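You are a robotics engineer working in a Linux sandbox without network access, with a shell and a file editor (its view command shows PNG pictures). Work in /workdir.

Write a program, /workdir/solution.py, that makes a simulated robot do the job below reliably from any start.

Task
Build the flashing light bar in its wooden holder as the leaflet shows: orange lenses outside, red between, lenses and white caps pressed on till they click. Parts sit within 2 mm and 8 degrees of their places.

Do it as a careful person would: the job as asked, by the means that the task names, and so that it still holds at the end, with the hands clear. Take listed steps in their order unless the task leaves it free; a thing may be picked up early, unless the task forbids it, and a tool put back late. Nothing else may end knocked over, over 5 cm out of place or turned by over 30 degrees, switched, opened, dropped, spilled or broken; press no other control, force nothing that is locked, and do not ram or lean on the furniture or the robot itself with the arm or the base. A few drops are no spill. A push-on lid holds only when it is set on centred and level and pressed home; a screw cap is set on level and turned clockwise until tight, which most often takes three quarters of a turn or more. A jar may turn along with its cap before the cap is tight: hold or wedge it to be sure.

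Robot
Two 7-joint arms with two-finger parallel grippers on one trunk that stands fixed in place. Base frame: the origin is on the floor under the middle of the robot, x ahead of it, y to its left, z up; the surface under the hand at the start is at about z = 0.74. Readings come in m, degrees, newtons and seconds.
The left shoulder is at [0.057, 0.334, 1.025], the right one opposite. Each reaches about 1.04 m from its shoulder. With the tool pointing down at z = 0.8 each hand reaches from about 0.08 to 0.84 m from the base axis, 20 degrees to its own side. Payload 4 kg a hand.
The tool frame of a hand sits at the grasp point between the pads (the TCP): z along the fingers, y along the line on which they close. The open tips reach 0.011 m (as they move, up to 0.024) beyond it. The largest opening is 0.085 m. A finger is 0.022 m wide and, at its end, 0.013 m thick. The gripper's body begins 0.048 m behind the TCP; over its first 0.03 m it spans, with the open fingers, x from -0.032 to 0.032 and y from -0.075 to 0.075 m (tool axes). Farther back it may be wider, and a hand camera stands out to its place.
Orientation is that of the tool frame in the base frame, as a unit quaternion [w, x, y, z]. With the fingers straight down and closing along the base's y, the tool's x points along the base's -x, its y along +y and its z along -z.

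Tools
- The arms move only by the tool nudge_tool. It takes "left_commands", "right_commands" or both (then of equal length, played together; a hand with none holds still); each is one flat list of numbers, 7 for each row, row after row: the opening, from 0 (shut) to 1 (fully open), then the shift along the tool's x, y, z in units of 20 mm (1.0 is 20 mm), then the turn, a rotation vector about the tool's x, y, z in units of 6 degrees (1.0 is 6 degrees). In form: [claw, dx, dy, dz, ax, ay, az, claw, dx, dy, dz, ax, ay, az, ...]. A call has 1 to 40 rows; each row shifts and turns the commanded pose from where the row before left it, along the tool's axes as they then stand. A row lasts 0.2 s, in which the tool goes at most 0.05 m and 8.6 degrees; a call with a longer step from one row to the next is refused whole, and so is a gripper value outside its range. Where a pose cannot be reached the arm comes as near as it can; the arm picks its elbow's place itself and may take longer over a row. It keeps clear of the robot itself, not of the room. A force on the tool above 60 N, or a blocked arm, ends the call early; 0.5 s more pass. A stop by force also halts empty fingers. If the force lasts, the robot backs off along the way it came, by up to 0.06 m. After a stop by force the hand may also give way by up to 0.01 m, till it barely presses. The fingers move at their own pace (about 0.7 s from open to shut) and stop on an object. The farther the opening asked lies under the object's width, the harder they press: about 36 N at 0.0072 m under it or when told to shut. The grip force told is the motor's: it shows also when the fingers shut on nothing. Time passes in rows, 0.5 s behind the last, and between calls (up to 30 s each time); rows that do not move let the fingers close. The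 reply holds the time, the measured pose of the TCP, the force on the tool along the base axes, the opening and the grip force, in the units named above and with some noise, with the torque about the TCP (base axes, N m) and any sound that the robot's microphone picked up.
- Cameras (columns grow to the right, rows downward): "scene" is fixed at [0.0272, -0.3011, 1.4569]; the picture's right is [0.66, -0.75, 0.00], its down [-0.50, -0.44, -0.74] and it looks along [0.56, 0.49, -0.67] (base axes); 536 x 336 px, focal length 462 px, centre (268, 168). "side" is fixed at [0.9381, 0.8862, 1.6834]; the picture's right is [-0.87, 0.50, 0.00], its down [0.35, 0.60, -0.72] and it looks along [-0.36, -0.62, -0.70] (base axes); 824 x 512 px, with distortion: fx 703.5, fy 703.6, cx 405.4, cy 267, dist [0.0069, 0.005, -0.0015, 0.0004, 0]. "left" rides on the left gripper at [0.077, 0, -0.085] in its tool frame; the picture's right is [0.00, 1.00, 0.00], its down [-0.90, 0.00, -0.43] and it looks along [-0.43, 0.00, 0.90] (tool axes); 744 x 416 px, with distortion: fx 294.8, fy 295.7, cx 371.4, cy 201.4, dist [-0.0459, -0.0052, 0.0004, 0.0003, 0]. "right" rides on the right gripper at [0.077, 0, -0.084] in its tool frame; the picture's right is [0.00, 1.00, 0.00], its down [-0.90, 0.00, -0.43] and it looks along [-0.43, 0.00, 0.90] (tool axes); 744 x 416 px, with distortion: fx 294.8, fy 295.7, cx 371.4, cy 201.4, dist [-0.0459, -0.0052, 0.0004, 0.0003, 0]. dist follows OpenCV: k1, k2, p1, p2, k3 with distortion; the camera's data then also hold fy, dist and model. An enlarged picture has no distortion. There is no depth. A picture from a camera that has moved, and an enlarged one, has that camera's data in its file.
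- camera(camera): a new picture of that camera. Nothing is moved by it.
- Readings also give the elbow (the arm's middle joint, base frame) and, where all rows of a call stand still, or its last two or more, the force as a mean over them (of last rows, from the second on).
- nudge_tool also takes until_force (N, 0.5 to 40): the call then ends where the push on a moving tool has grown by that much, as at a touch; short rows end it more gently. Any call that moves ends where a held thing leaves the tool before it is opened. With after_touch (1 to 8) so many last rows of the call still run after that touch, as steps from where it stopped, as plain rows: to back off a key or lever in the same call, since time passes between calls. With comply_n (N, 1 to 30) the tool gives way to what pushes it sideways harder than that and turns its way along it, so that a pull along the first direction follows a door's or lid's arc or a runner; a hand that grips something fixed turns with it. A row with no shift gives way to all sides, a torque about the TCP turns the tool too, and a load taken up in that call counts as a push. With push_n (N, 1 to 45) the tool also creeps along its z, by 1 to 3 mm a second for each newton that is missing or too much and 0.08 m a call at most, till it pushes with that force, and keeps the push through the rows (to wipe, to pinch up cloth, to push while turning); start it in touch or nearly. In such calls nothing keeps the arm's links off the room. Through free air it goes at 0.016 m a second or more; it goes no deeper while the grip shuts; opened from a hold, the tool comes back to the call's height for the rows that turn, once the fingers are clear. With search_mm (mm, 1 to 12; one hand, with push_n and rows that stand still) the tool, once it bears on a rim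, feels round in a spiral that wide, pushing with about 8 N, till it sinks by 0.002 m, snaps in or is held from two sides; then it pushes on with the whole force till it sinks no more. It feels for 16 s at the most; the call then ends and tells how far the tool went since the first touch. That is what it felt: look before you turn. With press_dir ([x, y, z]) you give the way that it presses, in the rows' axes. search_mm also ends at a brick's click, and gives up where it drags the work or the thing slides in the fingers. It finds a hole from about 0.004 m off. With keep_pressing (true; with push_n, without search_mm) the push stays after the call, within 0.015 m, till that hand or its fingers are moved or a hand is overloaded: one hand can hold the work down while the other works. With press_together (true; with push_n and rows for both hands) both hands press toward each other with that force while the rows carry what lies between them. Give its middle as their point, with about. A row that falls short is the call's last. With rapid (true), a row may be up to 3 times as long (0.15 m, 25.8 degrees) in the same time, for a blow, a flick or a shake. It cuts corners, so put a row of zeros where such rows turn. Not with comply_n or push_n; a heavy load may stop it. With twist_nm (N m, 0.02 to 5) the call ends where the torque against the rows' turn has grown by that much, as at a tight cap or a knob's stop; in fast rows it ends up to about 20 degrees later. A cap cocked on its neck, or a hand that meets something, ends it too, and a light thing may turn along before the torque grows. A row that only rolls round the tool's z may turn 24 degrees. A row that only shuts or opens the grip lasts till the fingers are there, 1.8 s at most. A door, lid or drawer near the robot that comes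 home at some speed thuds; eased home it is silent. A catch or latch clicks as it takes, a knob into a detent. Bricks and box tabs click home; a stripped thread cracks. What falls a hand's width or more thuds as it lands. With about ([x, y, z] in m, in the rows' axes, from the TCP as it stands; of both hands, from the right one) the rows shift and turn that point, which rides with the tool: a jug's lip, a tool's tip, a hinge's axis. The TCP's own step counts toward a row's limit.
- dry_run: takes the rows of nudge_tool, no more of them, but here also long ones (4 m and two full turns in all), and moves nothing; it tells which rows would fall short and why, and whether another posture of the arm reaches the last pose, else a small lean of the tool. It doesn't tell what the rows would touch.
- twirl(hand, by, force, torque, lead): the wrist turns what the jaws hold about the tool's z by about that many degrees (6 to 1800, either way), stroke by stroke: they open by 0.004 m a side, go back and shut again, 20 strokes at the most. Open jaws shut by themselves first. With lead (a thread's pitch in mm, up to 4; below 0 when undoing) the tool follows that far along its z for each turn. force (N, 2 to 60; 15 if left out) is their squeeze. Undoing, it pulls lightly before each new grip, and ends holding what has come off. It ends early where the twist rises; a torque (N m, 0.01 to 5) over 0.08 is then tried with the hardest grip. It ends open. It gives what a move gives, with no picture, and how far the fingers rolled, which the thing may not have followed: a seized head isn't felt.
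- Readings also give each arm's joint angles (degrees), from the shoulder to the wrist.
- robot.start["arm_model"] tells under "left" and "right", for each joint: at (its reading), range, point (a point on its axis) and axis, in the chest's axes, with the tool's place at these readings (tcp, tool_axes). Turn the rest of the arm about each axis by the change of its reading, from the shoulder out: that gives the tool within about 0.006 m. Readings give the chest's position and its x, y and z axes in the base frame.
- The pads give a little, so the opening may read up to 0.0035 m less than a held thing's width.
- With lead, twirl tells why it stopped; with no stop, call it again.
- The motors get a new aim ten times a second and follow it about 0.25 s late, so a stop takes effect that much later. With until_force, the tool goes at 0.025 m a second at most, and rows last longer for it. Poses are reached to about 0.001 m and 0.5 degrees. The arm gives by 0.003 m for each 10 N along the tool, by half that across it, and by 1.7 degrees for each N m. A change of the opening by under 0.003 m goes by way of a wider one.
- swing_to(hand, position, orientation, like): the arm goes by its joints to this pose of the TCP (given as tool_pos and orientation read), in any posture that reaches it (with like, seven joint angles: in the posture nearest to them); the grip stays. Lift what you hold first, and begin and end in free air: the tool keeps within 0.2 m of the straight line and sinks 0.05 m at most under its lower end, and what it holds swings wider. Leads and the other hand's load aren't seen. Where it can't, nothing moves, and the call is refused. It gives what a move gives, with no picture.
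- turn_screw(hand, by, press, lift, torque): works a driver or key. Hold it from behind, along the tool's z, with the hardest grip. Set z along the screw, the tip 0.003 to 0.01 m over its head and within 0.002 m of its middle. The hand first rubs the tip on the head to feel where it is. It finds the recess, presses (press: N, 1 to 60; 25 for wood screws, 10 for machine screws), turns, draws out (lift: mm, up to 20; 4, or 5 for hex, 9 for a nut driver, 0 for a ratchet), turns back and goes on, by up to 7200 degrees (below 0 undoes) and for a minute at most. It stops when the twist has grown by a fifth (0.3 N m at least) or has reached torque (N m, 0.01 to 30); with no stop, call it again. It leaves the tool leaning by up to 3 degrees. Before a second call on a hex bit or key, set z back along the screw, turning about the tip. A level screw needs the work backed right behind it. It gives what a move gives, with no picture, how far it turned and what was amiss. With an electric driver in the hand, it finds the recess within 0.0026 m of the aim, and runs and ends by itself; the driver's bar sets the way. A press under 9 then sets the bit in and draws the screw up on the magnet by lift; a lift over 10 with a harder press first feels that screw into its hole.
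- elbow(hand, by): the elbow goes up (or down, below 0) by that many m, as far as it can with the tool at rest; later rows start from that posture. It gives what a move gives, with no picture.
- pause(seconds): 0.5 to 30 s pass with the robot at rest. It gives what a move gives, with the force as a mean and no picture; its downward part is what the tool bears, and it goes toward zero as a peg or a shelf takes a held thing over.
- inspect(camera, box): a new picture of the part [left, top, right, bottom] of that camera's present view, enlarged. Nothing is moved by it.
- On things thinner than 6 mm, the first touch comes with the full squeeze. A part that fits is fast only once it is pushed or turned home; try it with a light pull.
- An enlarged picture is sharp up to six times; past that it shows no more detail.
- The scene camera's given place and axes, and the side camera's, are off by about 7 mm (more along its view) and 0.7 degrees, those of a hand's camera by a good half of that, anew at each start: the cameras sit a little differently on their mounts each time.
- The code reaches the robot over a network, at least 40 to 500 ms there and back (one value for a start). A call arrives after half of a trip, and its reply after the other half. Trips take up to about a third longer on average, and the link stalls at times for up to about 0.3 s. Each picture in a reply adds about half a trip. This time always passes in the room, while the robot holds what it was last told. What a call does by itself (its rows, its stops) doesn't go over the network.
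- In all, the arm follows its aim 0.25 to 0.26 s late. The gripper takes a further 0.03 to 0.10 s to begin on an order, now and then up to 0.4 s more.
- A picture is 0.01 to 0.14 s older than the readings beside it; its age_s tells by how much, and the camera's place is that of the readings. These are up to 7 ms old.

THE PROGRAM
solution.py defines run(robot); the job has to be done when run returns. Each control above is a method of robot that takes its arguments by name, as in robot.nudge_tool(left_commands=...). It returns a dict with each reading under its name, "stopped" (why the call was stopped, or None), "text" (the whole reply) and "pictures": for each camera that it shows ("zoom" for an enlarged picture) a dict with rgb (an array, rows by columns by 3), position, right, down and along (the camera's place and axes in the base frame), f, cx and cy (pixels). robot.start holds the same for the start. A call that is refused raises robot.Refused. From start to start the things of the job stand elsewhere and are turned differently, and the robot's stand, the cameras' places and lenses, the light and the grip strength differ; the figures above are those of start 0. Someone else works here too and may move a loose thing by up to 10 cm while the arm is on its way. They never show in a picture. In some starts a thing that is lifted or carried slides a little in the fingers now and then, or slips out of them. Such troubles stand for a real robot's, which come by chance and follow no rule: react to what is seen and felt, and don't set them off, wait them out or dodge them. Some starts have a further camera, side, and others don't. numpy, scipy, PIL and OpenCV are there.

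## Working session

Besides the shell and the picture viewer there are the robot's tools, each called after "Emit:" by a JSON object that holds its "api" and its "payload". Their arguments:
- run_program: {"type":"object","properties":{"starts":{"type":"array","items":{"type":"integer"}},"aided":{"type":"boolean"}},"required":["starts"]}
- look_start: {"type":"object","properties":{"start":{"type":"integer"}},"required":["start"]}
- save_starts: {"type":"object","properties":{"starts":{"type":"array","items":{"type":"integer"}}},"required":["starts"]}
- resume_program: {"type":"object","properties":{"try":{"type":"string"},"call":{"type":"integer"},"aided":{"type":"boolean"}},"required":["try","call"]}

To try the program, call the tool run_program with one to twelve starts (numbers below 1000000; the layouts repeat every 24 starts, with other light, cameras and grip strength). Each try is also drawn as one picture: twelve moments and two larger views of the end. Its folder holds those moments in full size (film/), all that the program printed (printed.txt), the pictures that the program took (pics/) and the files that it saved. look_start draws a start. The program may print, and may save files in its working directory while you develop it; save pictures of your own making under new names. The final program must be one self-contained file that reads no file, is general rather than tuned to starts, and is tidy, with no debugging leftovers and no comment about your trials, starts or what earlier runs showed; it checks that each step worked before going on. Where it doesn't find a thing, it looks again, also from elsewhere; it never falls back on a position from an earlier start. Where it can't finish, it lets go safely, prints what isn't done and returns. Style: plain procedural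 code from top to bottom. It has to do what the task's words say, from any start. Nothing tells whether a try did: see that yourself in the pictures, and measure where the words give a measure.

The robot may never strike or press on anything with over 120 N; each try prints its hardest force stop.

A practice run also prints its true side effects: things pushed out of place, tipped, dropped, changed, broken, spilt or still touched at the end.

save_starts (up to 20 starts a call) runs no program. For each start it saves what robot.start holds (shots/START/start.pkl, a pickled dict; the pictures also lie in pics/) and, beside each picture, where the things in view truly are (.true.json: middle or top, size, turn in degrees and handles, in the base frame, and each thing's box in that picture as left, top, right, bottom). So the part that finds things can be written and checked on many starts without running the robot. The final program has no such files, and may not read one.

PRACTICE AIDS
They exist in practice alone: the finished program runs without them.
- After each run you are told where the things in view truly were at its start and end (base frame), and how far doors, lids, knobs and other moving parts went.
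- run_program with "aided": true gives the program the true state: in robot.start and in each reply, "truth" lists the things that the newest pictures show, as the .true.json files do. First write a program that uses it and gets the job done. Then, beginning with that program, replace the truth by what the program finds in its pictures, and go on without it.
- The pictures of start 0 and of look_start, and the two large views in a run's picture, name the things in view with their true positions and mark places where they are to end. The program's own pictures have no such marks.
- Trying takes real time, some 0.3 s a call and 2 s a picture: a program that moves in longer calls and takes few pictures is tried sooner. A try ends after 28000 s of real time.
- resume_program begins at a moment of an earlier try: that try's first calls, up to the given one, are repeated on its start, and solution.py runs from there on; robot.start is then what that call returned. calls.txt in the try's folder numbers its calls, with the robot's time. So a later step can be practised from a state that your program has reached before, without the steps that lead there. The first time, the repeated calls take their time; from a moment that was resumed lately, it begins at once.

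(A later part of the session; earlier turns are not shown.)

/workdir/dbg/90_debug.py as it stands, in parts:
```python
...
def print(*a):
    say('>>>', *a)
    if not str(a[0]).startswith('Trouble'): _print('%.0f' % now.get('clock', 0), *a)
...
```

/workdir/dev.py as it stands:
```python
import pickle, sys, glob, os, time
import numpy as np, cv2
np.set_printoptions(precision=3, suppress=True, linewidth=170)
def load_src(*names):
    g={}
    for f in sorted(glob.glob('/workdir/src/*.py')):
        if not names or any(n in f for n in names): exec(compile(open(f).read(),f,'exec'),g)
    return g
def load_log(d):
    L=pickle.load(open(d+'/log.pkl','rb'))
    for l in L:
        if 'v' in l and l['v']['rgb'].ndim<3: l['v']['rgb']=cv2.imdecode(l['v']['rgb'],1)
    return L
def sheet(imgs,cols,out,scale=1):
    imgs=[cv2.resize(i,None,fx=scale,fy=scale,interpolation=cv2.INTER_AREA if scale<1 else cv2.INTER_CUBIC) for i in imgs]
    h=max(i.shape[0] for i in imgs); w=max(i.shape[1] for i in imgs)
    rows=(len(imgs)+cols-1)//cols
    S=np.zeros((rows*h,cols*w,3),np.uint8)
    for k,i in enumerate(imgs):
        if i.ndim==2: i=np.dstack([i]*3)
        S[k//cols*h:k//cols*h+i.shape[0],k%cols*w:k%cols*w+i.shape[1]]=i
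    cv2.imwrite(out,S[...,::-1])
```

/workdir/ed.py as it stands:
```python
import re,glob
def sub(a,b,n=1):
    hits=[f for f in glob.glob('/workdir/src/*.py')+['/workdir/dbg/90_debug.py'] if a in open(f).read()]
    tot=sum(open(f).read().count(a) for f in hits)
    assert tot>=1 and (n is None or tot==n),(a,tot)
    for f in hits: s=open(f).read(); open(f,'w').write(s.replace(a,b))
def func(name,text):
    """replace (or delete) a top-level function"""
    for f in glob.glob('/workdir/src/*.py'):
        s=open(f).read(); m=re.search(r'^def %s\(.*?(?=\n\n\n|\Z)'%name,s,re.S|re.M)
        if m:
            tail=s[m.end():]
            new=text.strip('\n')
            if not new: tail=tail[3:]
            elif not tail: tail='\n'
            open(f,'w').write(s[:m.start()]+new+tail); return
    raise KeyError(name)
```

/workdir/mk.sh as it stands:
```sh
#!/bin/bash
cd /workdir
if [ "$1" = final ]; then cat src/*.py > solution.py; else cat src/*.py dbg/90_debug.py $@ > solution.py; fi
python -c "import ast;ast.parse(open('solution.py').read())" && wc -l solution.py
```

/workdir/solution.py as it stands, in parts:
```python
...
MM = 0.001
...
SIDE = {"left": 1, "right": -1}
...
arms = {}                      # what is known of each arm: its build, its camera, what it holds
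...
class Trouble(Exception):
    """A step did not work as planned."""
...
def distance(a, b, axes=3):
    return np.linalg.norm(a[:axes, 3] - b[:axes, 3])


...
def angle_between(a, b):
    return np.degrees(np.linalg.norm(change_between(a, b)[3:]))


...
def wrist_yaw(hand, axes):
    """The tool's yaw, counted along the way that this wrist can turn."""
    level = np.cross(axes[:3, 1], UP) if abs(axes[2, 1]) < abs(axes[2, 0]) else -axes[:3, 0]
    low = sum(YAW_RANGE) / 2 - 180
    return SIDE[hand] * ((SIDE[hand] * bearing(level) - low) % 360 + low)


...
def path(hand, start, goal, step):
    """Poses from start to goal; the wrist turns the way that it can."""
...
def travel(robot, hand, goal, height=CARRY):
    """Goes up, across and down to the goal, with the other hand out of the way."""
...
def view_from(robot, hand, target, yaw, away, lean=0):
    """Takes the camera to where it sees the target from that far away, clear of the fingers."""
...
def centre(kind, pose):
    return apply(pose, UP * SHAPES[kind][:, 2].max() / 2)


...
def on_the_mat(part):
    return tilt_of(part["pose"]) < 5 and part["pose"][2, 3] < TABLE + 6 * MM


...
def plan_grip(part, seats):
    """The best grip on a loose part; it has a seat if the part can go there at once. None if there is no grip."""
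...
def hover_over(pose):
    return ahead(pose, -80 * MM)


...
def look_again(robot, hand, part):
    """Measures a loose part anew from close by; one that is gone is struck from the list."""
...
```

Emit:
{"api": "run_program", "payload": {"starts": [252,253,254,255,256,257,258,259,260,261,262,263]}}

```text
start 252: the program ran to its end; ended at 759 s after 351 calls; force stops 0; side effects: none; picture: runs/057_start252/film.png
truly, at the start (base frame, m): flasher unit middle [0.553, 0.279, 0.743], turned 120.0 degrees; flasher unit middle [0.618, -0.088, 0.745], turned 138.0 degrees; flasher unit middle [0.728, 0.164, 0.743], turned 82.0 degrees; flasher unit middle [0.768, 0.103, 0.743], turned -139.0 degrees; black front cover middle [0.792, -0.053, 0.748], turned 86.0 degrees; white post cap middle [0.701, 0.236, 0.747], turned -64.0 degrees; white post cap middle [0.747, 0.243, 0.747], turned -27.0 degrees; orange lens middle [0.523, -0.143, 0.75], turned -88.0 degrees; red lens middle [0.556, -0.083, 0.75], turned -104.0 degrees; red lens middle [0.631, -0.163, 0.75], turned 47.0 degrees; orange lens middle [0.567, -0.204, 0.75], turned -94.0 degrees; red signal lamp middle [0.54, 0.36, 0.752], turned -89.0 degrees; teal round cell middle [0.6, 0.345, 0.751], turned -90.0 degrees; green signal lamp middle [0.54, 0.41, 0.752], turned -85.0 degrees; teal round cell middle [0.65, 0.345, 0.751], turned -90.0 degrees; blue relay middle [0.547, 0.462, 0.758], turned -95.0 degrees
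truly, at the end (base frame, m): flasher unit middle [0.675, 0.076, 0.757], turned -90.0 degrees; flasher unit middle [0.675, -0.02, 0.757], turned -90.0 degrees; flasher unit middle [0.676, 0.029, 0.757], turned -90.0 degrees; flasher unit middle [0.676, -0.068, 0.757], turned -91.0 degrees; black front cover middle [0.676, 0.004, 0.762], turned 90.0 degrees; white post cap middle [0.675, 0.107, 0.777], turned -64.0 degrees; white post cap middle [0.676, -0.099, 0.777], turned 5.0 degrees; orange lens middle [0.676, 0.076, 0.774], turned 179.0 degrees; red lens middle [0.676, -0.02, 0.774], turned -107.0 degrees; red lens middle [0.676, 0.028, 0.774], turned 44.0 degrees; orange lens middle [0.676, -0.068, 0.774], turned -97.0 degrees; green signal lamp middle [0.54, 0.41, 0.752], turned -85.0 degrees; blue relay middle [0.547, 0.462, 0.758], turned -95.0 degrees; red signal lamp middle [0.54, 0.36, 0.752], turned -89.0 degrees; yellow fuse carrier middle [0.547, 0.51, 0.752], turned -86.0 degrees; yellow t-shirt middle [0.629, -0.425, 0.778]
Trouble: the flasher sits askew in the fingers
Trouble: the fingers met something on the way to the cover
Trouble: the cap is not where it was seen
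The light bar is built.

start 253: the program ran to its end; ended at 556 s after 270 calls; force stops 0; side effects: none; picture: runs/057_start253/film.png
truly, at the start (base frame, m): flasher unit middle [0.7, 0.172, 0.743], turned -42.0 degrees; flasher unit middle [0.643, 0.151, 0.743], turned -106.0 degrees; flasher unit middle [0.537, 0.246, 0.743], turned 39.0 degrees; flasher unit middle [0.495, 0.162, 0.745], turned -7.0 degrees; black front cover middle [0.715, -0.06, 0.748], turned -86.0 degrees; white post cap middle [0.546, 0.171, 0.747], turned -115.0 degrees; white post cap middle [0.752, 0.088, 0.747], turned -109.0 degrees; orange lens middle [0.458, -0.112, 0.75], turned -117.0 degrees; red lens middle [0.443, -0.013, 0.75], turned 132.0 degrees; red lens middle [0.547, -0.158, 0.75], turned -98.0 degrees; orange lens middle [0.437, -0.19, 0.75], turned -69.0 degrees; grey back plate middle [0.575, 0.005, 0.763], turned -90.0 degrees; teal round cell middle [0.5, 0.345, 0.751], turned -90.0 degrees; teal round cell middle [0.55, 0.345, 0.751], turned -90.0 degrees; spacer sleeve middle [0.63, 0.308, 0.756], turned -90.0 degrees; red signal lamp middle [0.44, 0.36, 0.752], turned -89.0 degrees
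truly, at the end (base frame, m): flasher unit middle [0.576, -0.02, 0.757], turned -90.0 degrees; flasher unit middle [0.576, -0.067, 0.757], turned -90.0 degrees; flasher unit middle [0.576, 0.076, 0.757], turned -90.0 degrees; flasher unit middle [0.576, 0.028, 0.757], turned -90.0 degrees; black front cover middle [0.576, 0.004, 0.762], turned -90.0 degrees; white post cap middle [0.576, 0.107, 0.777], turned -116.0 degrees; white post cap middle [0.576, -0.099, 0.777], turned -49.0 degrees; orange lens middle [0.576, 0.076, 0.774], turned -116.0 degrees; red lens middle [0.576, 0.028, 0.774], turned -179.0 degrees; red lens middle [0.576, -0.02, 0.774], turned -101.0 degrees; orange lens middle [0.576, -0.068, 0.774], turned -5.0 degrees; blue relay middle [0.447, 0.462, 0.758], turned -95.0 degrees; yellow t-shirt middle [0.529, -0.425, 0.778]; green signal lamp middle [0.44, 0.41, 0.752], turned -85.0 degrees; red signal lamp middle [0.44, 0.36, 0.752], turned -89.0 degrees; yellow fuse carrier middle [0.447, 0.51, 0.752], turned -86.0 degrees
Trouble: the flasher is not where it was seen
The light bar is built.

start 254: the program ran to its end; ended at 859 s after 376 calls; force stops 0; side effects: none; picture: runs/057_start254/film.png
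truly, at the start (base frame, m): flasher unit middle [0.557, -0.005, 0.743], turned 29.0 degrees; flasher unit middle [0.775, 0.228, 0.743], turned -8.0 degrees; flasher unit middle [0.713, 0.216, 0.743], turned -133.0 degrees; flasher unit middle [0.645, 0.276, 0.743], turned 127.0 degrees; black front cover middle [0.809, 0.031, 0.748], turned -91.0 degrees; white post cap middle [0.65, 0.219, 0.747], turned 40.0 degrees; white post cap middle [0.747, 0.169, 0.747], turned -146.0 degrees; orange lens middle [0.54, -0.14, 0.75], turned -101.0 degrees; red lens middle [0.568, -0.06, 0.75], turned -83.0 degrees; red lens middle [0.726, -0.2, 0.75], turned -73.0 degrees; orange lens middle [0.573, -0.21, 0.75], turned -98.0 degrees; red signal lamp middle [0.54, 0.36, 0.752], turned -89.0 degrees; teal round cell middle [0.6, 0.345, 0.751], turned -90.0 degrees; teal round cell middle [0.65, 0.345, 0.751], turned -90.0 degrees; green signal lamp middle [0.54, 0.41, 0.752], turned -85.0 degrees; spacer sleeve middle [0.73, 0.308, 0.756], turned -90.0 degrees
truly, at the end (base frame, m): flasher unit middle [0.676, -0.019, 0.757], turned -90.0 degrees; flasher unit middle [0.676, -0.067, 0.757], turned -90.0 degrees; flasher unit middle [0.676, 0.077, 0.757], turned -90.0 degrees; flasher unit middle [0.676, 0.028, 0.757], turned -90.0 degrees; black front cover middle [0.675, 0.004, 0.762], turned -90.0 degrees; white post cap middle [0.676, 0.108, 0.777], turned 76.0 degrees; white post cap middle [0.676, -0.098, 0.777], turned -131.0 degrees; orange lens middle [0.675, 0.076, 0.774], turned -149.0 degrees; red lens middle [0.676, -0.02, 0.774], turned -80.0 degrees; red lens middle [0.675, 0.028, 0.774], turned -74.0 degrees; orange lens middle [0.676, -0.068, 0.774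], turned -101.0 degrees; green signal lamp middle [0.54, 0.41, 0.752], turned -85.0 degrees; blue relay middle [0.547, 0.462, 0.758], turned -95.0 degrees; red signal lamp middle [0.54, 0.36, 0.752], turned -89.0 degrees; yellow fuse carrier middle [0.547, 0.51, 0.752], turned -86.0 degrees; yellow t-shirt middle [0.629, -0.425, 0.778]
Trouble: the cover slipped out of the fingers
Trouble: the cover slipped out of the fingers
Trouble: the cover did not go into its place
Trouble: the cap is not where it was seen
The light bar is built.

start 255: the program ran to its end; ended at 781 s after 309 calls; force stops 0; side effects: none; picture: runs/057_start255/film.png
truly, at the start (base frame, m): flasher unit middle [0.731, -0.039, 0.743], turned -78.0 degrees; flasher unit middle [0.473, -0.042, 0.743], turned -52.0 degrees; flasher unit middle [0.536, 0.155, 0.743], turned 170.0 degrees; flasher unit middle [0.505, 0.053, 0.753], turned -27.0 degrees; black front cover middle [0.754, -0.214, 0.748], turned -68.0 degrees; white post cap middle [0.736, 0.07, 0.747], turned -117.0 degrees; white post cap middle [0.665, 0.082, 0.747], turned -87.0 degrees; orange lens middle [0.489, -0.194, 0.75], turned -78.0 degrees; red lens middle [0.51, -0.122, 0.75], turned -172.0 degrees; red lens middle [0.606, -0.302, 0.75], turned -172.0 degrees; orange lens middle [0.495, -0.293, 0.75], turned -102.0 degrees; yellow t-shirt middle [0.579, -0.525, 0.778]; grey back plate middle [0.625, -0.095, 0.763], turned -90.0 degrees; grey basket middle [0.67, -0.53, 0.77], turned -90.0 degrees; red signal lamp middle [0.49, 0.26, 0.752], turned -89.0 degrees; teal round cell middle [0.55, 0.245, 0.751], turned -90.0 degrees
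truly, at the end (base frame, m): flasher unit middle [0.625, -0.119, 0.757], turned -90.0 degrees; flasher unit middle [0.625, -0.07, 0.757], turned -90.0 degrees; flasher unit middle [0.626, -0.167, 0.757], turned -90.0 degrees; flasher unit middle [0.625, -0.023, 0.757], turned -90.0 degrees; black front cover middle [0.625, -0.095, 0.762], turned -90.0 degrees; white post cap middle [0.625, -0.198, 0.777], turned -116.0 degrees; white post cap middle [0.625, 0.008, 0.777], turned -87.0 degrees; orange lens middle [0.625, -0.023, 0.774], turned -22.0 degrees; red lens middle [0.625, -0.119, 0.774], turned -174.0 degrees; red lens middle [0.625, -0.071, 0.774], turned -170.0 degrees; orange lens middle [0.625, -0.167, 0.774], turned -57.0 degrees; blue relay middle [0.497, 0.362, 0.758], turned -95.0 degrees; yellow fuse carrier middle [0.497, 0.41, 0.752], turned -86.0 degrees; brown probe block middle [0.497, 0.455, 0.752], turned -92.0 degrees; green signal lamp middle [0.49, 0.31, 0.752], turned -85.0 degrees; yellow t-shirt middle [0.579, -0.525, 0.778]
Trouble: the flasher is not where it was seen
Trouble: the flasher is not in its place
The light bar is built.

start 256: the program ran to its end; ended at 655 s after 271 calls; force stops 0; side effects: none; picture: runs/057_start256/film.png
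truly, at the start (base frame, m): flasher unit middle [0.732, 0.076, 0.743], turned 0.0 degrees; flasher unit middle [0.647, 0.193, 0.743], turned -115.0 degrees; flasher unit middle [0.474, 0.091, 0.743], turned -151.0 degrees; flasher unit middle [0.589, 0.254, 0.743], turned -70.0 degrees; black front cover middle [0.718, -0.125, 0.748], turned 91.0 degrees; white post cap middle [0.604, 0.192, 0.747], turned -97.0 degrees; white post cap middle [0.725, 0.142, 0.747], turned -56.0 degrees; orange lens middle [0.517, -0.122, 0.75], turned 127.0 degrees; red lens middle [0.478, -0.053, 0.75], turned -91.0 degrees; red lens middle [0.582, -0.198, 0.75], turned -105.0 degrees; orange lens middle [0.483, -0.211, 0.75], turned -105.0 degrees; yellow t-shirt middle [0.579, -0.425, 0.778]; teal round cell middle [0.55, 0.345, 0.751], turned -90.0 degrees; red signal lamp middle [0.49, 0.36, 0.752], turned -89.0 degrees; teal round cell middle [0.6, 0.345, 0.751], turned -90.0 degrees; grey back plate middle [0.625, 0.005, 0.763], turned -90.0 degrees
truly, at the end (base frame, m): flasher unit middle [0.626, -0.019, 0.757], turned -90.0 degrees; flasher unit middle [0.626, 0.03, 0.757], turned -90.0 degrees; flasher unit middle [0.626, -0.067, 0.757], turned -90.0 degrees; flasher unit middle [0.626, 0.077, 0.757], turned -89.0 degrees; black front cover middle [0.626, 0.006, 0.762], turned 90.0 degrees; white post cap middle [0.626, 0.108, 0.777], turned -96.0 degrees; white post cap middle [0.625, -0.098, 0.777], turned -55.0 degrees; orange lens middle [0.626, -0.066, 0.774], turned 124.0 degrees; red lens middle [0.626, 0.03, 0.774], turned -11.0 degrees; red lens middle [0.626, -0.018, 0.774], turned -108.0 degrees; orange lens middle [0.626, 0.078, 0.774], turned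 -76.0 degrees; blue relay middle [0.497, 0.462, 0.758], turned -95.0 degrees; green signal lamp middle [0.49, 0.41, 0.752], turned -85.0 degrees; red signal lamp middle [0.49, 0.36, 0.752], turned -89.0 degrees; yellow t-shirt middle [0.579, -0.425, 0.778]; yellow fuse carrier middle [0.497, 0.51, 0.752], turned -86.0 degrees
The light bar is built.

start 257: the program ran to its end; ended at 782 s after 343 calls; force stops 0; side effects: none; picture: runs/057_start257/film.png
truly, at the start (base frame, m): flasher unit middle [0.644, 0.205, 0.743], turned 144.0 degrees; flasher unit middle [0.506, 0.063, 0.743], turned -18.0 degrees; flasher unit middle [0.686, 0.303, 0.743], turned 172.0 degrees; flasher unit middle [0.813, -0.137, 0.743], turned 99.0 degrees; black front cover middle [0.821, 0.018, 0.748], turned 100.0 degrees; white post cap middle [0.749, 0.141, 0.747], turned -116.0 degrees; white post cap middle [0.75, 0.253, 0.747], turned -80.0 degrees; orange lens middle [0.577, -0.084, 0.75], turned -100.0 degrees; red lens middle [0.527, -0.009, 0.75], turned -101.0 degrees; red lens middle [0.641, -0.113, 0.75], turned -95.0 degrees; orange lens middle [0.563, -0.158, 0.75], turned 137.0 degrees; red signal lamp middle [0.54, 0.41, 0.752], turned -89.0 degrees; teal round cell middle [0.6, 0.395, 0.751], turned -90.0 degrees; green signal lamp middle [0.54, 0.46, 0.752], turned -85.0 degrees; teal round cell middle [0.65, 0.395, 0.751], turned -90.0 degrees; blue relay middle [0.547, 0.512, 0.758], turned -95.0 degrees
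truly, at the end (base frame, m): flasher unit middle [0.675, 0.03, 0.757], turned -90.0 degrees; flasher unit middle [0.676, 0.079, 0.757], turned -90.0 degrees; flasher unit middle [0.676, 0.127, 0.757], turned -90.0 degrees; flasher unit middle [0.676, -0.018, 0.757], turned -90.0 degrees; black front cover middle [0.676, 0.054, 0.762], turned 90.0 degrees; white post cap middle [0.676, -0.048, 0.777], turned -116.0 degrees; white post cap middle [0.676, 0.158, 0.777], turned -81.0 degrees; orange lens middle [0.676, 0.126, 0.774], turned -103.0 degrees; red lens middle [0.676, 0.078, 0.774], turned -171.0 degrees; red lens middle [0.676, 0.03, 0.774], turned -97.0 degrees; orange lens middle [0.676, -0.018, 0.774], turned 140.0 degrees; red signal lamp middle [0.54, 0.41, 0.752], turned -89.0 degrees; green signal lamp middle [0.54, 0.46, 0.752], turned -85.0 degrees; blue relay middle [0.547, 0.512, 0.758], turned -95.0 degrees; yellow t-shirt middle [0.629, -0.375, 0.778]; teal round cell middle [0.6, 0.395, 0.751], turned -90.0 degrees
Trouble: the fingers did not close on the flasher as they should
Trouble: the fingers did not close on the flasher as they should
Trouble: the flasher is not where it was seen
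Trouble: the fingers met something on the way to the cover
The light bar is built.

start 258: the program ran to its end; ended at 539 s after 250 calls; force stops 0; side effects: none; picture: runs/057_start258/film.png
truly, at the start (base frame, m): flasher unit middle [0.705, 0.2, 0.743], turned 134.0 degrees; flasher unit middle [0.438, 0.103, 0.743], turned -161.0 degrees; flasher unit middle [0.498, 0.123, 0.747], turned -86.0 degrees; flasher unit middle [0.712, 0.11, 0.743], turned -103.0 degrees; black front cover middle [0.709, -0.051, 0.748], turned -89.0 degrees; white post cap middle [0.574, 0.235, 0.747], turned -69.0 degrees; white post cap middle [0.775, 0.083, 0.747], turned -110.0 degrees; orange lens middle [0.487, -0.125, 0.75], turned 27.0 degrees; red lens middle [0.509, -0.052, 0.75], turned -113.0 degrees; red lens middle [0.584, -0.163, 0.75], turned -112.0 degrees; orange lens middle [0.507, -0.209, 0.75], turned -132.0 degrees; teal round cell middle [0.55, 0.345, 0.751], turned -90.0 degrees; red signal lamp middle [0.49, 0.36, 0.752], turned -89.0 degrees; teal round cell middle [0.6, 0.345, 0.751], turned -90.0 degrees; spacer sleeve middle [0.68, 0.308, 0.756], turned -90.0 degrees; grey back plate middle [0.625, 0.005, 0.763], turned -90.0 degrees
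truly, at the end (base frame, m): flasher unit middle [0.625, 0.029, 0.757], turned -90.0 degrees; flasher unit middle [0.625, -0.066, 0.757], turned -90.0 degrees; flasher unit middle [0.625, -0.018, 0.757], turned -90.0 degrees; flasher unit middle [0.625, 0.078, 0.757], turned -90.0 degrees; black front cover middle [0.626, 0.005, 0.762], turned -90.0 degrees; white post cap middle [0.626, 0.108, 0.777], turned -68.0 degrees; white post cap middle [0.626, -0.098, 0.777], turned -110.0 degrees; orange lens middle [0.626, 0.077, 0.774], turned 84.0 degrees; red lens middle [0.626, -0.019, 0.774], turned -111.0 degrees; red lens middle [0.626, 0.029, 0.774], turned -108.0 degrees; orange lens middle [0.626, -0.067, 0.774], turned -133.0 degrees; blue relay middle [0.497, 0.462, 0.758], turned -95.0 degrees; green signal lamp middle [0.49, 0.41, 0.752], turned -85.0 degrees; red signal lamp middle [0.49, 0.36, 0.752], turned -89.0 degrees; yellow t-shirt middle [0.579, -0.425, 0.778]; yellow fuse carrier middle [0.497, 0.51, 0.752], turned -86.0 degrees
The light bar is built.

start 259: the program ran to its end; ended at 612 s after 302 calls; force stops 0; side effects: none; picture: runs/057_start259/film.png
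truly, at the start (base frame, m): flasher unit middle [0.615, 0.037, 0.743], turned -91.0 degrees; flasher unit middle [0.636, 0.161, 0.743], turned -145.0 degrees; flasher unit middle [0.53, -0.056, 0.743], turned -82.0 degrees; flasher unit middle [0.749, -0.145, 0.743], turned 70.0 degrees; black front cover middle [0.83, -0.068, 0.748], turned -102.0 degrees; white post cap middle [0.757, 0.031, 0.747], turned -105.0 degrees; white post cap middle [0.691, 0.143, 0.747], turned -69.0 degrees; orange lens middle [0.588, -0.19, 0.75], turned -79.0 degrees; red lens middle [0.564, -0.118, 0.75], turned 66.0 degrees; red lens middle [0.691, -0.274, 0.75], turned 6.0 degrees; orange lens middle [0.597, -0.282, 0.75], turned -84.0 degrees; red signal lamp middle [0.54, 0.26, 0.752], turned -89.0 degrees; teal round cell middle [0.6, 0.245, 0.751], turned -90.0 degrees; green signal lamp middle [0.54, 0.31, 0.752], turned -85.0 degrees; teal round cell middle [0.65, 0.245, 0.751], turned -90.0 degrees; blue relay middle [0.547, 0.362, 0.758], turned -95.0 degrees
truly, at the end (base frame, m): flasher unit middle [0.675, -0.119, 0.757], turned -90.0 degrees; flasher unit middle [0.675, -0.167, 0.757], turned -90.0 degrees; flasher unit middle [0.675, -0.071, 0.757], turned -90.0 degrees; flasher unit middle [0.676, -0.022, 0.757], turned -90.0 degrees; black front cover middle [0.675, -0.095, 0.762], turned -90.0 degrees; white post cap middle [0.675, -0.198, 0.777], turned -120.0 degrees; white post cap middle [0.676, 0.008, 0.777], turned -69.0 degrees; orange lens middle [0.676, -0.023, 0.774], turned -81.0 degrees; red lens middle [0.675, -0.119, 0.774], turned 64.0 degrees; red lens middle [0.675, -0.071, 0.774], turned 3.0 degrees; orange lens middle [0.675, -0.167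, 0.774], turned -82.0 degrees; blue relay middle [0.547, 0.362, 0.758], turned -95.0 degrees; yellow fuse carrier middle [0.547, 0.41, 0.752], turned -86.0 degrees; brown probe block middle [0.547, 0.455, 0.752], turned -92.0 degrees; green signal lamp middle [0.54, 0.31, 0.752], turned -85.0 degrees; red signal lamp middle [0.54, 0.26, 0.752], turned -89.0 degrees
The light bar is built.

start 260: the program ran to its end; ended at 808 s after 360 calls; force stops 0; side effects: none; picture: runs/057_start260/film.png
truly, at the start (base frame, m): flasher unit middle [0.508, -0.098, 0.743], turned 19.0 degrees; flasher unit middle [0.579, 0.169, 0.743], turned 158.0 degrees; flasher unit middle [0.704, -0.002, 0.743], turned 72.0 degrees; flasher unit middle [0.673, 0.198, 0.743], turned 23.0 degrees; black front cover middle [0.676, -0.205, 0.748], turned 108.0 degrees; white post cap middle [0.555, 0.125, 0.747], turned -102.0 degrees; white post cap middle [0.691, 0.138, 0.747], turned -58.0 degrees; orange lens middle [0.452, -0.168, 0.75], turned 68.0 degrees; red lens middle [0.434, -0.073, 0.75], turned -111.0 degrees; red lens middle [0.559, -0.265, 0.75], turned -112.0 degrees; orange lens middle [0.47, -0.237, 0.75], turned 47.0 degrees; yellow t-shirt middle [0.529, -0.475, 0.778]; grey back plate middle [0.575, -0.045, 0.763], turned -90.0 degrees; teal round cell middle [0.5, 0.295, 0.751], turned -90.0 degrees; red signal lamp middle [0.44, 0.31, 0.752], turned -89.0 degrees; teal round cell middle [0.55, 0.295, 0.751], turned -90.0 degrees
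truly, at the end (base frame, m): flasher unit middle [0.575, 0.026, 0.757], turned -90.0 degrees; flasher unit middle [0.575, -0.07, 0.757], turned -90.0 degrees; flasher unit middle [0.576, -0.118, 0.757], turned -90.0 degrees; flasher unit middle [0.575, -0.022, 0.757], turned -90.0 degrees; black front cover middle [0.576, -0.045, 0.762], turned 90.0 degrees; white post cap middle [0.575, 0.057, 0.777], turned -102.0 degrees; white post cap middle [0.575, -0.149, 0.777], turned 30.0 degrees; orange lens middle [0.576, 0.027, 0.774], turned 69.0 degrees; red lens middle [0.576, -0.021, 0.774], turned -49.0 degrees; red lens middle [0.576, -0.069, 0.774], turned -116.0 degrees; orange lens middle [0.576, -0.117, 0.774], turned 45.0 degrees; blue relay middle [0.447, 0.412, 0.758], turned -95.0 degrees; yellow fuse carrier middle [0.447, 0.46, 0.752], turned -86.0 degrees; green signal lamp middle [0.44, 0.36, 0.752], turned -85.0 degrees; yellow t-shirt middle [0.529, -0.475, 0.778]; brown probe block middle [0.447, 0.505, 0.752], turned -92.0 degrees
Trouble: no steady view of the cap
Trouble: no steady view of the cap
Trouble: no steady view of the cap
Trouble: no steady view of the cap
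Trouble: no steady view of the cap
Trouble: no steady view of the cap
Trouble: no steady view of the cap
Trouble: no steady view of the cap
Trouble: no steady view of the cap
Trouble: no steady view of the cap
Trouble: no steady view of the cap
Trouble: no steady view of the cap
Trouble: no steady view of the cap
Trouble: no steady view of the cap
The light bar is built.

start 261: the program ran to its end; ended at 527 s after 255 calls; force stops 0; side effects: none; picture: runs/057_start261/film.png
truly, at the start (base frame, m): flasher unit middle [0.43, 0.229, 0.743], turned 180.0 degrees; flasher unit middle [0.631, 0.172, 0.743], turned 61.0 degrees; flasher unit middle [0.545, -0.193, 0.743], turned -18.0 degrees; flasher unit middle [0.423, -0.257, 0.743], turned -51.0 degrees; black front cover middle [0.7, -0.031, 0.748], turned -97.0 degrees; white post cap middle [0.515, 0.152, 0.747], turned -97.0 degrees; white post cap middle [0.603, 0.129, 0.747], turned -69.0 degrees; orange lens middle [0.48, -0.177, 0.75], turned -100.0 degrees; red lens middle [0.434, -0.086, 0.75], turned -159.0 degrees; red lens middle [0.568, -0.258, 0.75], turned 12.0 degrees; orange lens middle [0.484, -0.257, 0.75], turned -71.0 degrees; yellow t-shirt middle [0.529, -0.475, 0.778]; red signal lamp middle [0.44, 0.31, 0.752], turned -89.0 degrees; teal round cell middle [0.5, 0.295, 0.751], turned -90.0 degrees; grey back plate middle [0.575, -0.045, 0.763], turned -90.0 degrees; teal round cell middle [0.55, 0.295, 0.751], turned -90.0 degrees
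truly, at the end (base frame, m): flasher unit middle [0.575, 0.028, 0.757], turned -90.0 degrees; flasher unit middle [0.575, -0.021, 0.757], turned -90.0 degrees; flasher unit middle [0.575, -0.069, 0.757], turned -90.0 degrees; flasher unit middle [0.575, -0.117, 0.757], turned -90.0 degrees; black front cover middle [0.575, -0.044, 0.762], turned -90.0 degrees; white post cap middle [0.575, 0.058, 0.777], turned -99.0 degrees; white post cap middle [0.575, -0.148, 0.777], turned -69.0 degrees; orange lens middle [0.575, 0.028, 0.774], turned -105.0 degrees; red lens middle [0.575, -0.068, 0.774], turned -81.0 degrees; red lens middle [0.575, -0.02, 0.774], turned 6.0 degrees; orange lens middle [0.575, -0.116, 0.774], turned -79.0 degrees; blue relay middle [0.447, 0.412, 0.758], turned -95.0 degrees; yellow fuse carrier middle [0.447, 0.46, 0.752], turned -86.0 degrees; green signal lamp middle [0.44, 0.36, 0.752], turned -85.0 degrees; yellow t-shirt middle [0.529, -0.475, 0.778]; brown probe block middle [0.447, 0.505, 0.752], turned -92.0 degrees
Trouble: the fingers met something on the way to the cover
The light bar is built.

start 262: the program ran to its end; ended at 530 s after 246 calls; force stops 0; side effects: none; picture: runs/057_start262/film.png
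truly, at the start (base frame, m): flasher unit middle [0.47, -0.121, 0.743], turned 87.0 degrees; flasher unit middle [0.608, 0.17, 0.743], turned 127.0 degrees; flasher unit middle [0.742, 0.016, 0.743], turned 172.0 degrees; flasher unit middle [0.463, 0.181, 0.743], turned 26.0 degrees; black front cover middle [0.749, -0.168, 0.748], turned -102.0 degrees; white post cap middle [0.586, 0.183, 0.747], turned -71.0 degrees; white post cap middle [0.657, 0.184, 0.747], turned -76.0 degrees; orange lens middle [0.489, -0.185, 0.75], turned -121.0 degrees; red lens middle [0.54, -0.116, 0.75], turned -83.0 degrees; red lens middle [0.645, -0.253, 0.75], turned -65.0 degrees; orange lens middle [0.509, -0.27, 0.75], turned -99.0 degrees; yellow t-shirt middle [0.579, -0.475, 0.778]; grey basket middle [0.67, -0.48, 0.77], turned -90.0 degrees; red signal lamp middle [0.49, 0.31, 0.752], turned -89.0 degrees; grey back plate middle [0.625, -0.045, 0.763], turned -90.0 degrees; teal round cell middle [0.55, 0.295, 0.751], turned -90.0 degrees
truly, at the end (base frame, m): flasher unit middle [0.626, -0.117, 0.757], turned -90.0 degrees; flasher unit middle [0.626, 0.027, 0.757], turned -89.0 degrees; flasher unit middle [0.625, -0.02, 0.757], turned -90.0 degrees; flasher unit middle [0.626, -0.069, 0.757], turned -90.0 degrees; black front cover middle [0.626, -0.044, 0.762], turned -90.0 degrees; white post cap middle [0.626, 0.059, 0.777], turned -69.0 degrees; white post cap middle [0.626, -0.147, 0.777], turned -74.0 degrees; orange lens middle [0.626, 0.028, 0.774], turned -60.0 degrees; red lens middle [0.626, -0.068, 0.774], turned -79.0 degrees; red lens middle [0.626, -0.02, 0.774], turned -65.0 degrees; orange lens middle [0.626, -0.116, 0.774], turned -103.0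 degrees; blue relay middle [0.497, 0.412, 0.758], turned -95.0 degrees; yellow fuse carrier middle [0.497, 0.46, 0.752], turned -86.0 degrees; green signal lamp middle [0.49, 0.36, 0.752], turned -85.0 degrees; brown probe block middle [0.497, 0.505, 0.752], turned -92.0 degrees; red signal lamp middle [0.49, 0.31, 0.752], turned -89.0 degrees
The light bar is built.

start 263: the program ran to its end; ended at 580 s after 261 calls; force stops 0; side effects: none; picture: runs/057_start263/film.png
truly, at the start (base frame, m): flasher unit middle [0.694, 0.158, 0.743], turned -39.0 degrees; flasher unit middle [0.455, 0.247, 0.743], turned -16.0 degrees; flasher unit middle [0.725, 0.054, 0.743], turned 162.0 degrees; flasher unit middle [0.584, -0.237, 0.743], turned 179.0 degrees; black front cover middle [0.708, -0.152, 0.748], turned -100.0 degrees; white post cap middle [0.581, 0.139, 0.747], turned 40.0 degrees; white post cap middle [0.716, 0.096, 0.747], turned -66.0 degrees; orange lens middle [0.481, -0.189, 0.75], turned -78.0 degrees; red lens middle [0.43, -0.092, 0.75], turned -76.0 degrees; red lens middle [0.527, -0.264, 0.75], turned -87.0 degrees; orange lens middle [0.443, -0.247, 0.75], turned -88.0 degrees; teal round cell middle [0.5, 0.295, 0.751], turned -90.0 degrees; teal round cell middle [0.55, 0.295, 0.751], turned -90.0 degrees; spacer sleeve middle [0.63, 0.258, 0.756], turned -90.0 degrees; red signal lamp middle [0.44, 0.31, 0.752], turned -89.0 degrees; spacer sleeve middle [0.63, 0.305, 0.756], turned -90.0 degrees
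truly, at the end (base frame, m): flasher unit middle [0.575, -0.021, 0.757], turned -90.0 degrees; flasher unit middle [0.574, 0.027, 0.757], turned -90.0 degrees; flasher unit middle [0.575, -0.069, 0.757], turned -90.0 degrees; flasher unit middle [0.574, -0.117, 0.757], turned -90.0 degrees; black front cover middle [0.575, -0.045, 0.762], turned -90.0 degrees; white post cap middle [0.575, 0.058, 0.777], turned 40.0 degrees; white post cap middle [0.575, -0.148, 0.777], turned -67.0 degrees; orange lens middle [0.575, 0.027, 0.774], turned -80.0 degrees; red lens middle [0.575, -0.021, 0.774], turned -3.0 degrees; red lens middle [0.575, -0.069, 0.774], turned -91.0 degrees; orange lens middle [0.575, -0.117, 0.774], turned -45.0 degrees; blue relay middle [0.447, 0.412, 0.758], turned -95.0 degrees; yellow fuse carrier middle [0.447, 0.46, 0.752], turned -86.0 degrees; yellow t-shirt middle [0.529, -0.475, 0.778]; green signal lamp middle [0.44, 0.36, 0.752], turned -85.0 degrees; brown probe block middle [0.447, 0.505, 0.752], turned -92.0 degrees
The light bar is built.
```

```bash
cd /workdir; cat pv.py; ls runs/057_start260/pics | wc -l; python - <<'E'
import json,glob,numpy as np
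fs=sorted(glob.glob('/workdir/runs/057_start260/pics/*.json'))
print(len(fs), json.load(open(fs[-1])).keys())
for k,f in enumerate(fs):
    j=json.load(open(f))
    if 28<=k<=48 or k>len(fs)-18: print(k,f.split('/')[-1],np.round(j['position'],3),round(np.degrees(np.arctan2(j['right'][1],j['right'][0]))),round(j['f']))
E
```

```text
from dev import *
import json
# pv.py run cols scale from to : the program's pictures
fs=sorted(glob.glob(sys.argv[1]+'/pics/*zoom.png'))[int(sys.argv[4]):int(sys.argv[5])]
ims=[]
for i,f in enumerate(fs):
    im=cv2.imread(f)[...,::-1].copy(); d=json.load(open(f[:-3]+'json')); p=np.array(d['position']); a=np.array(d['along'])
    cv2.putText(im,'%d %s'%(i+int(sys.argv[4]),np.round(p[:2],2)),(5,40),0,1.4,(255,255,0),3); ims.append(im)
sheet(ims,int(sys.argv[2]),'tmp/a.png',float(sys.argv[3]))
200
100 dict_keys(['position', 'right', 'down', 'along', 'f', 'cx', 'cy', 'age_s'])
28 135_zoom.json [ 0.748 -0.18   0.936] -72 504
29 154_zoom.json [ 0.484 -0.068  0.936] 91 440
30 157_zoom.json [ 0.627 -0.045  0.954] -90 454
31 161_zoom.json [0.556 0.048 0.934] -179 1407
32 182_zoom.json [0.692 0.063 0.934] 180 1407
33 184_zoom.json [0.769 0.14  0.932] -89 1407
34 186_zoom.json [0.745 0.083 0.934] -135 1407
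35 188_zoom.json [0.747 0.193 0.933] -45 1407
36 191_zoom.json [0.626 0.1   0.934] 120 1407
37 193_zoom.json [0.693 0.06  0.933] -180 1407
38 195_zoom.json [0.769 0.138 0.934] -91 1407
39 197_zoom.json [0.746 0.082 0.934] -135 1407
40 199_zoom.json [0.746 0.192 0.934] -45 1407
41 202_zoom.json [0.618 0.118 0.933] 105 1407
42 204_zoom.json [0.692 0.06  0.934] -180 1407
43 206_zoom.json [0.769 0.137 0.932] -92 1397
44 208_zoom.json [0.746 0.083 0.934] -135 1407
45 210_zoom.json [0.748 0.193 0.933] -45 1407
46 213_zoom.json [0.624 0.099 0.932] 120 1407
47 215_zoom.json [0.693 0.061 0.934] -180 1407
48 217_zoom.json [0.769 0.14  0.932] -90 1407
83 294_zoom.json [0.747 0.192 0.933] -45 1407
84 296_zoom.json [0.617 0.119 0.933] 105 1407
85 298_zoom.json [0.694 0.061 0.933] -180 1407
86 300_zoom.json [0.77  0.137 0.933] -92 1407
87 302_zoom.json [0.746 0.084 0.934] -134 1407
88 304_zoom.json [0.747 0.193 0.934] -45 1407
89 307_zoom.json [0.618 0.118 0.934] 105 1407
90 309_zoom.json [0.692 0.061 0.934] 180 1407
91 311_zoom.json [0.769 0.14  0.934] -89 1407
92 330_zoom.json [ 0.485 -0.068  0.937] 91 439
93 332_zoom.json [ 0.596 -0.155  1.031] 90 500
94 334_zoom.json [ 0.397 -0.158  1.03 ] 90 502
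95 336_zoom.json [ 0.469 -0.16   0.935] 0 1020
96 352_zoom.json [ 0.454 -0.091  0.933] -1 1016
97 370_zoom.json [ 0.557 -0.189  0.937] 1 1020
98 387_zoom.json [ 0.477 -0.056  0.924] -69 939
99 403_zoom.json [ 0.486 -0.068  0.938] 91 442
```

View /workdir/runs/057_start260/film.png

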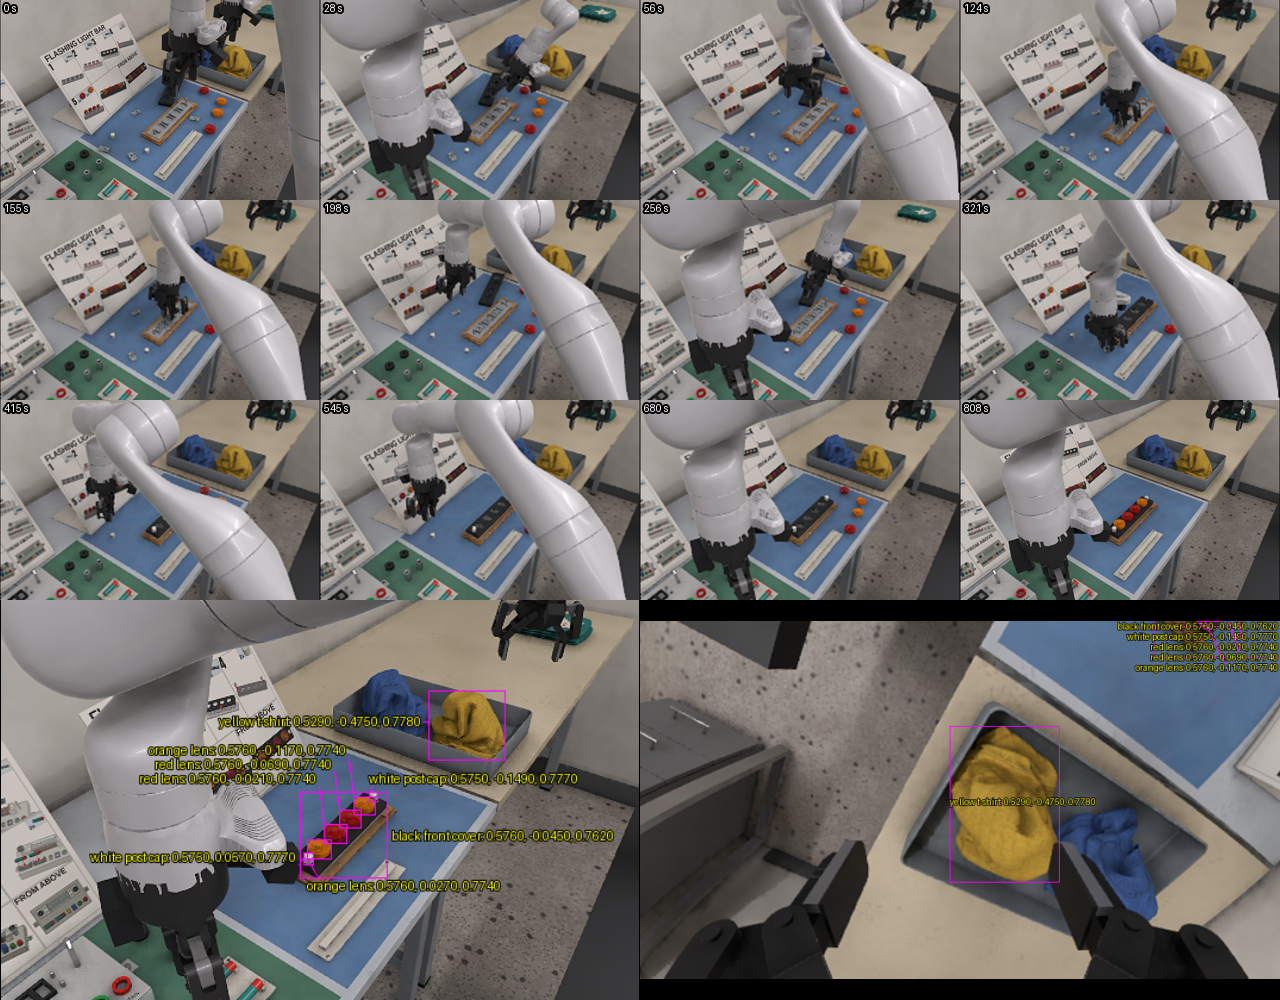

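```bash
cd /workdir && python pv.py runs/057_start260 3 0.5 32 38; python - <<'E'
from dev import *
import json
g=load_src()
fs=sorted(glob.glob('runs/057_start260/pics/*zoom.png'))
for k in list(range(31,43))+[90,91]:
    f=fs[k]; d=json.load(open(f[:-3]+'json')); d['rgb']=cv2.imread(f)[...,::-1].copy()
    v=g['make_view'](d)
    m=np.array([.691,.138,.74]) if k>31 else np.array([.555,.125,.74])
    r=g['find'](v,'cap',m,[.025]*2)
    print(k,[(np.round(p[:3,3]*1000,1),round(g['bearing'](p[:,0]),1),round(g['tilt_of'](p),1),round(q,2)) for p,q in r])
E
```

```text
31 []
32 [(array([694.6, 137.9, 740.4]), np.float64(1.3), np.float64(0.1), np.float64(1.0))]
33 [(array([693.4, 140.2, 740.5]), np.float64(0.2), np.float64(0.1), np.float64(1.0))]
34 [(array([690.2, 139.6, 740.4]), np.float64(1.7), np.float64(0.1), np.float64(1.0))]
35 [(array([691.4, 140.6, 740.4]), np.float64(-0.6), np.float64(0.1), np.float64(1.0))]
36 [(array([689.7, 137.9, 740.4]), np.float64(-0.2), np.float64(0.1), np.float64(1.0))]
37 [(array([694.4, 137.3, 740.4]), np.float64(-0.2), np.float64(0.1), np.float64(1.0))]
38 [(array([693.4, 140.4, 740.4]), np.float64(1.8), np.float64(0.1), np.float64(1.0))]
39 [(array([690. , 139.4, 740.4]), np.float64(1.4), np.float64(0.1), np.float64(1.0))]
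40 [(array([691.7, 140.6, 740.4]), np.float64(-0.4), np.float64(0.1), np.float64(1.0))]
41 [(array([689.6, 137.8, 740.4]), np.float64(-0.3), np.float64(0.1), np.float64(1.0))]
42 [(array([694.4, 138.1, 740.4]), np.float64(1.3), np.float64(0.1), np.float64(1.0))]
90 []
91 []
```

View /workdir/tmp/a.png

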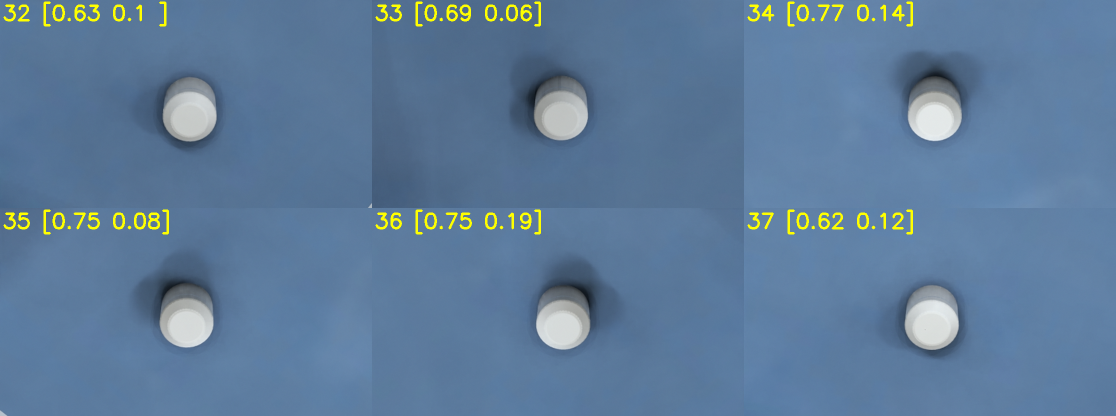

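```bash
cd /workdir && python - <<'E'
from dev import *
g=load_src(); MM=.001; fr=g['frame']
st=pickle.load(open(sorted(glob.glob('shots/*/start.pkl'))[0],'rb'))
class R: start=st
g['set_up_arms'](R)
for x,y in ((.575,-.149),(.576,-.148),(.574,-.147)):
    print([round(g['stretch']('left',np.array([x,y,.74+.030+.0282+h]),g['fingers_down'](90)),4) for h in (0,.06)])
E
python - <<'E'
import sys; sys.path.insert(0,'/workdir')
from ed import *
func('approach','''
def approach(robot, plan, seats):
    """Hovers over the part and plans anew by what is seen there, till the plan stands, or at least the part does."""
    part = plan["part"]
    for _ in range(4):
        hand = plan["hand"]
        arms[hand]["width"] = plan["wide"]
        if not plan["seat"] and not on_the_mat(part):            # how a fallen part lies shows best from above
            view_from(robot, hand, centre(part["kind"], part["pose"]), SIDE[hand] * wrist_yaw(hand, plan["pose"]), 0.18)
        else:
            travel(robot, hand, hover_over(plan["pose"]))
        look_again(robot, hand, part)
        plan, old = plan_grip(part, seats), plan
        if not plan:
            raise Trouble(f"there is no room to grip the {part['name']}")
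        stays = distance(plan["lies"], old["lies"]) < 0.015
        if stays and plan["hand"] == hand and (not plan["seat"] or angle_between(plan["pose"], old["pose"]) < 20):
            return plan
    if not stays:
        raise Trouble(f"no steady view of the {part['name']}")
    travel(robot, plan["hand"], hover_over(plan["pose"]))
    return plan
''')
E
cd /workdir && mkdir -p tmp/src_058 && cp src/*.py tmp/src_058/ && ./mk.sh final && md5sum solution.py && awk 'length>124' solution.py; diff <(cat tmp/src_057/*.py) solution.py; python pv.py runs/057_start254 4 0.42 28 44
```

```text
[np.float64(0.7134), np.float64(0.7228)]
[np.float64(0.7135), np.float64(0.7229)]
[np.float64(0.7113), np.float64(0.7208)]
1630 solution.py
1debcaff285cbf5aee9c37d673d7851b  solution.py
1235c1235
<     """Hovers over the part and plans anew by what is seen there, till the plan stands."""
---
>     """Hovers over the part and plans anew by what is seen there, till the plan stands, or at least the part does."""
1248,1249c1248,1249
<         steady = not plan["seat"] or angle_between(plan["pose"], old["pose"]) < 20
<         if plan["hand"] == hand and distance(plan["lies"], old["lies"]) < 0.015 and steady:
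---
>         stays = distance(plan["lies"], old["lies"]) < 0.015
>         if stays and plan["hand"] == hand and (not plan["seat"] or angle_between(plan["pose"], old["pose"]) < 20):
1251c1251,1254
<     raise Trouble(f"no steady view of the {part['name']}")
---
>     if not stays:
>         raise Trouble(f"no steady view of the {part['name']}")
>     travel(robot, plan["hand"], hover_over(plan["pose"]))
>     return plan
```

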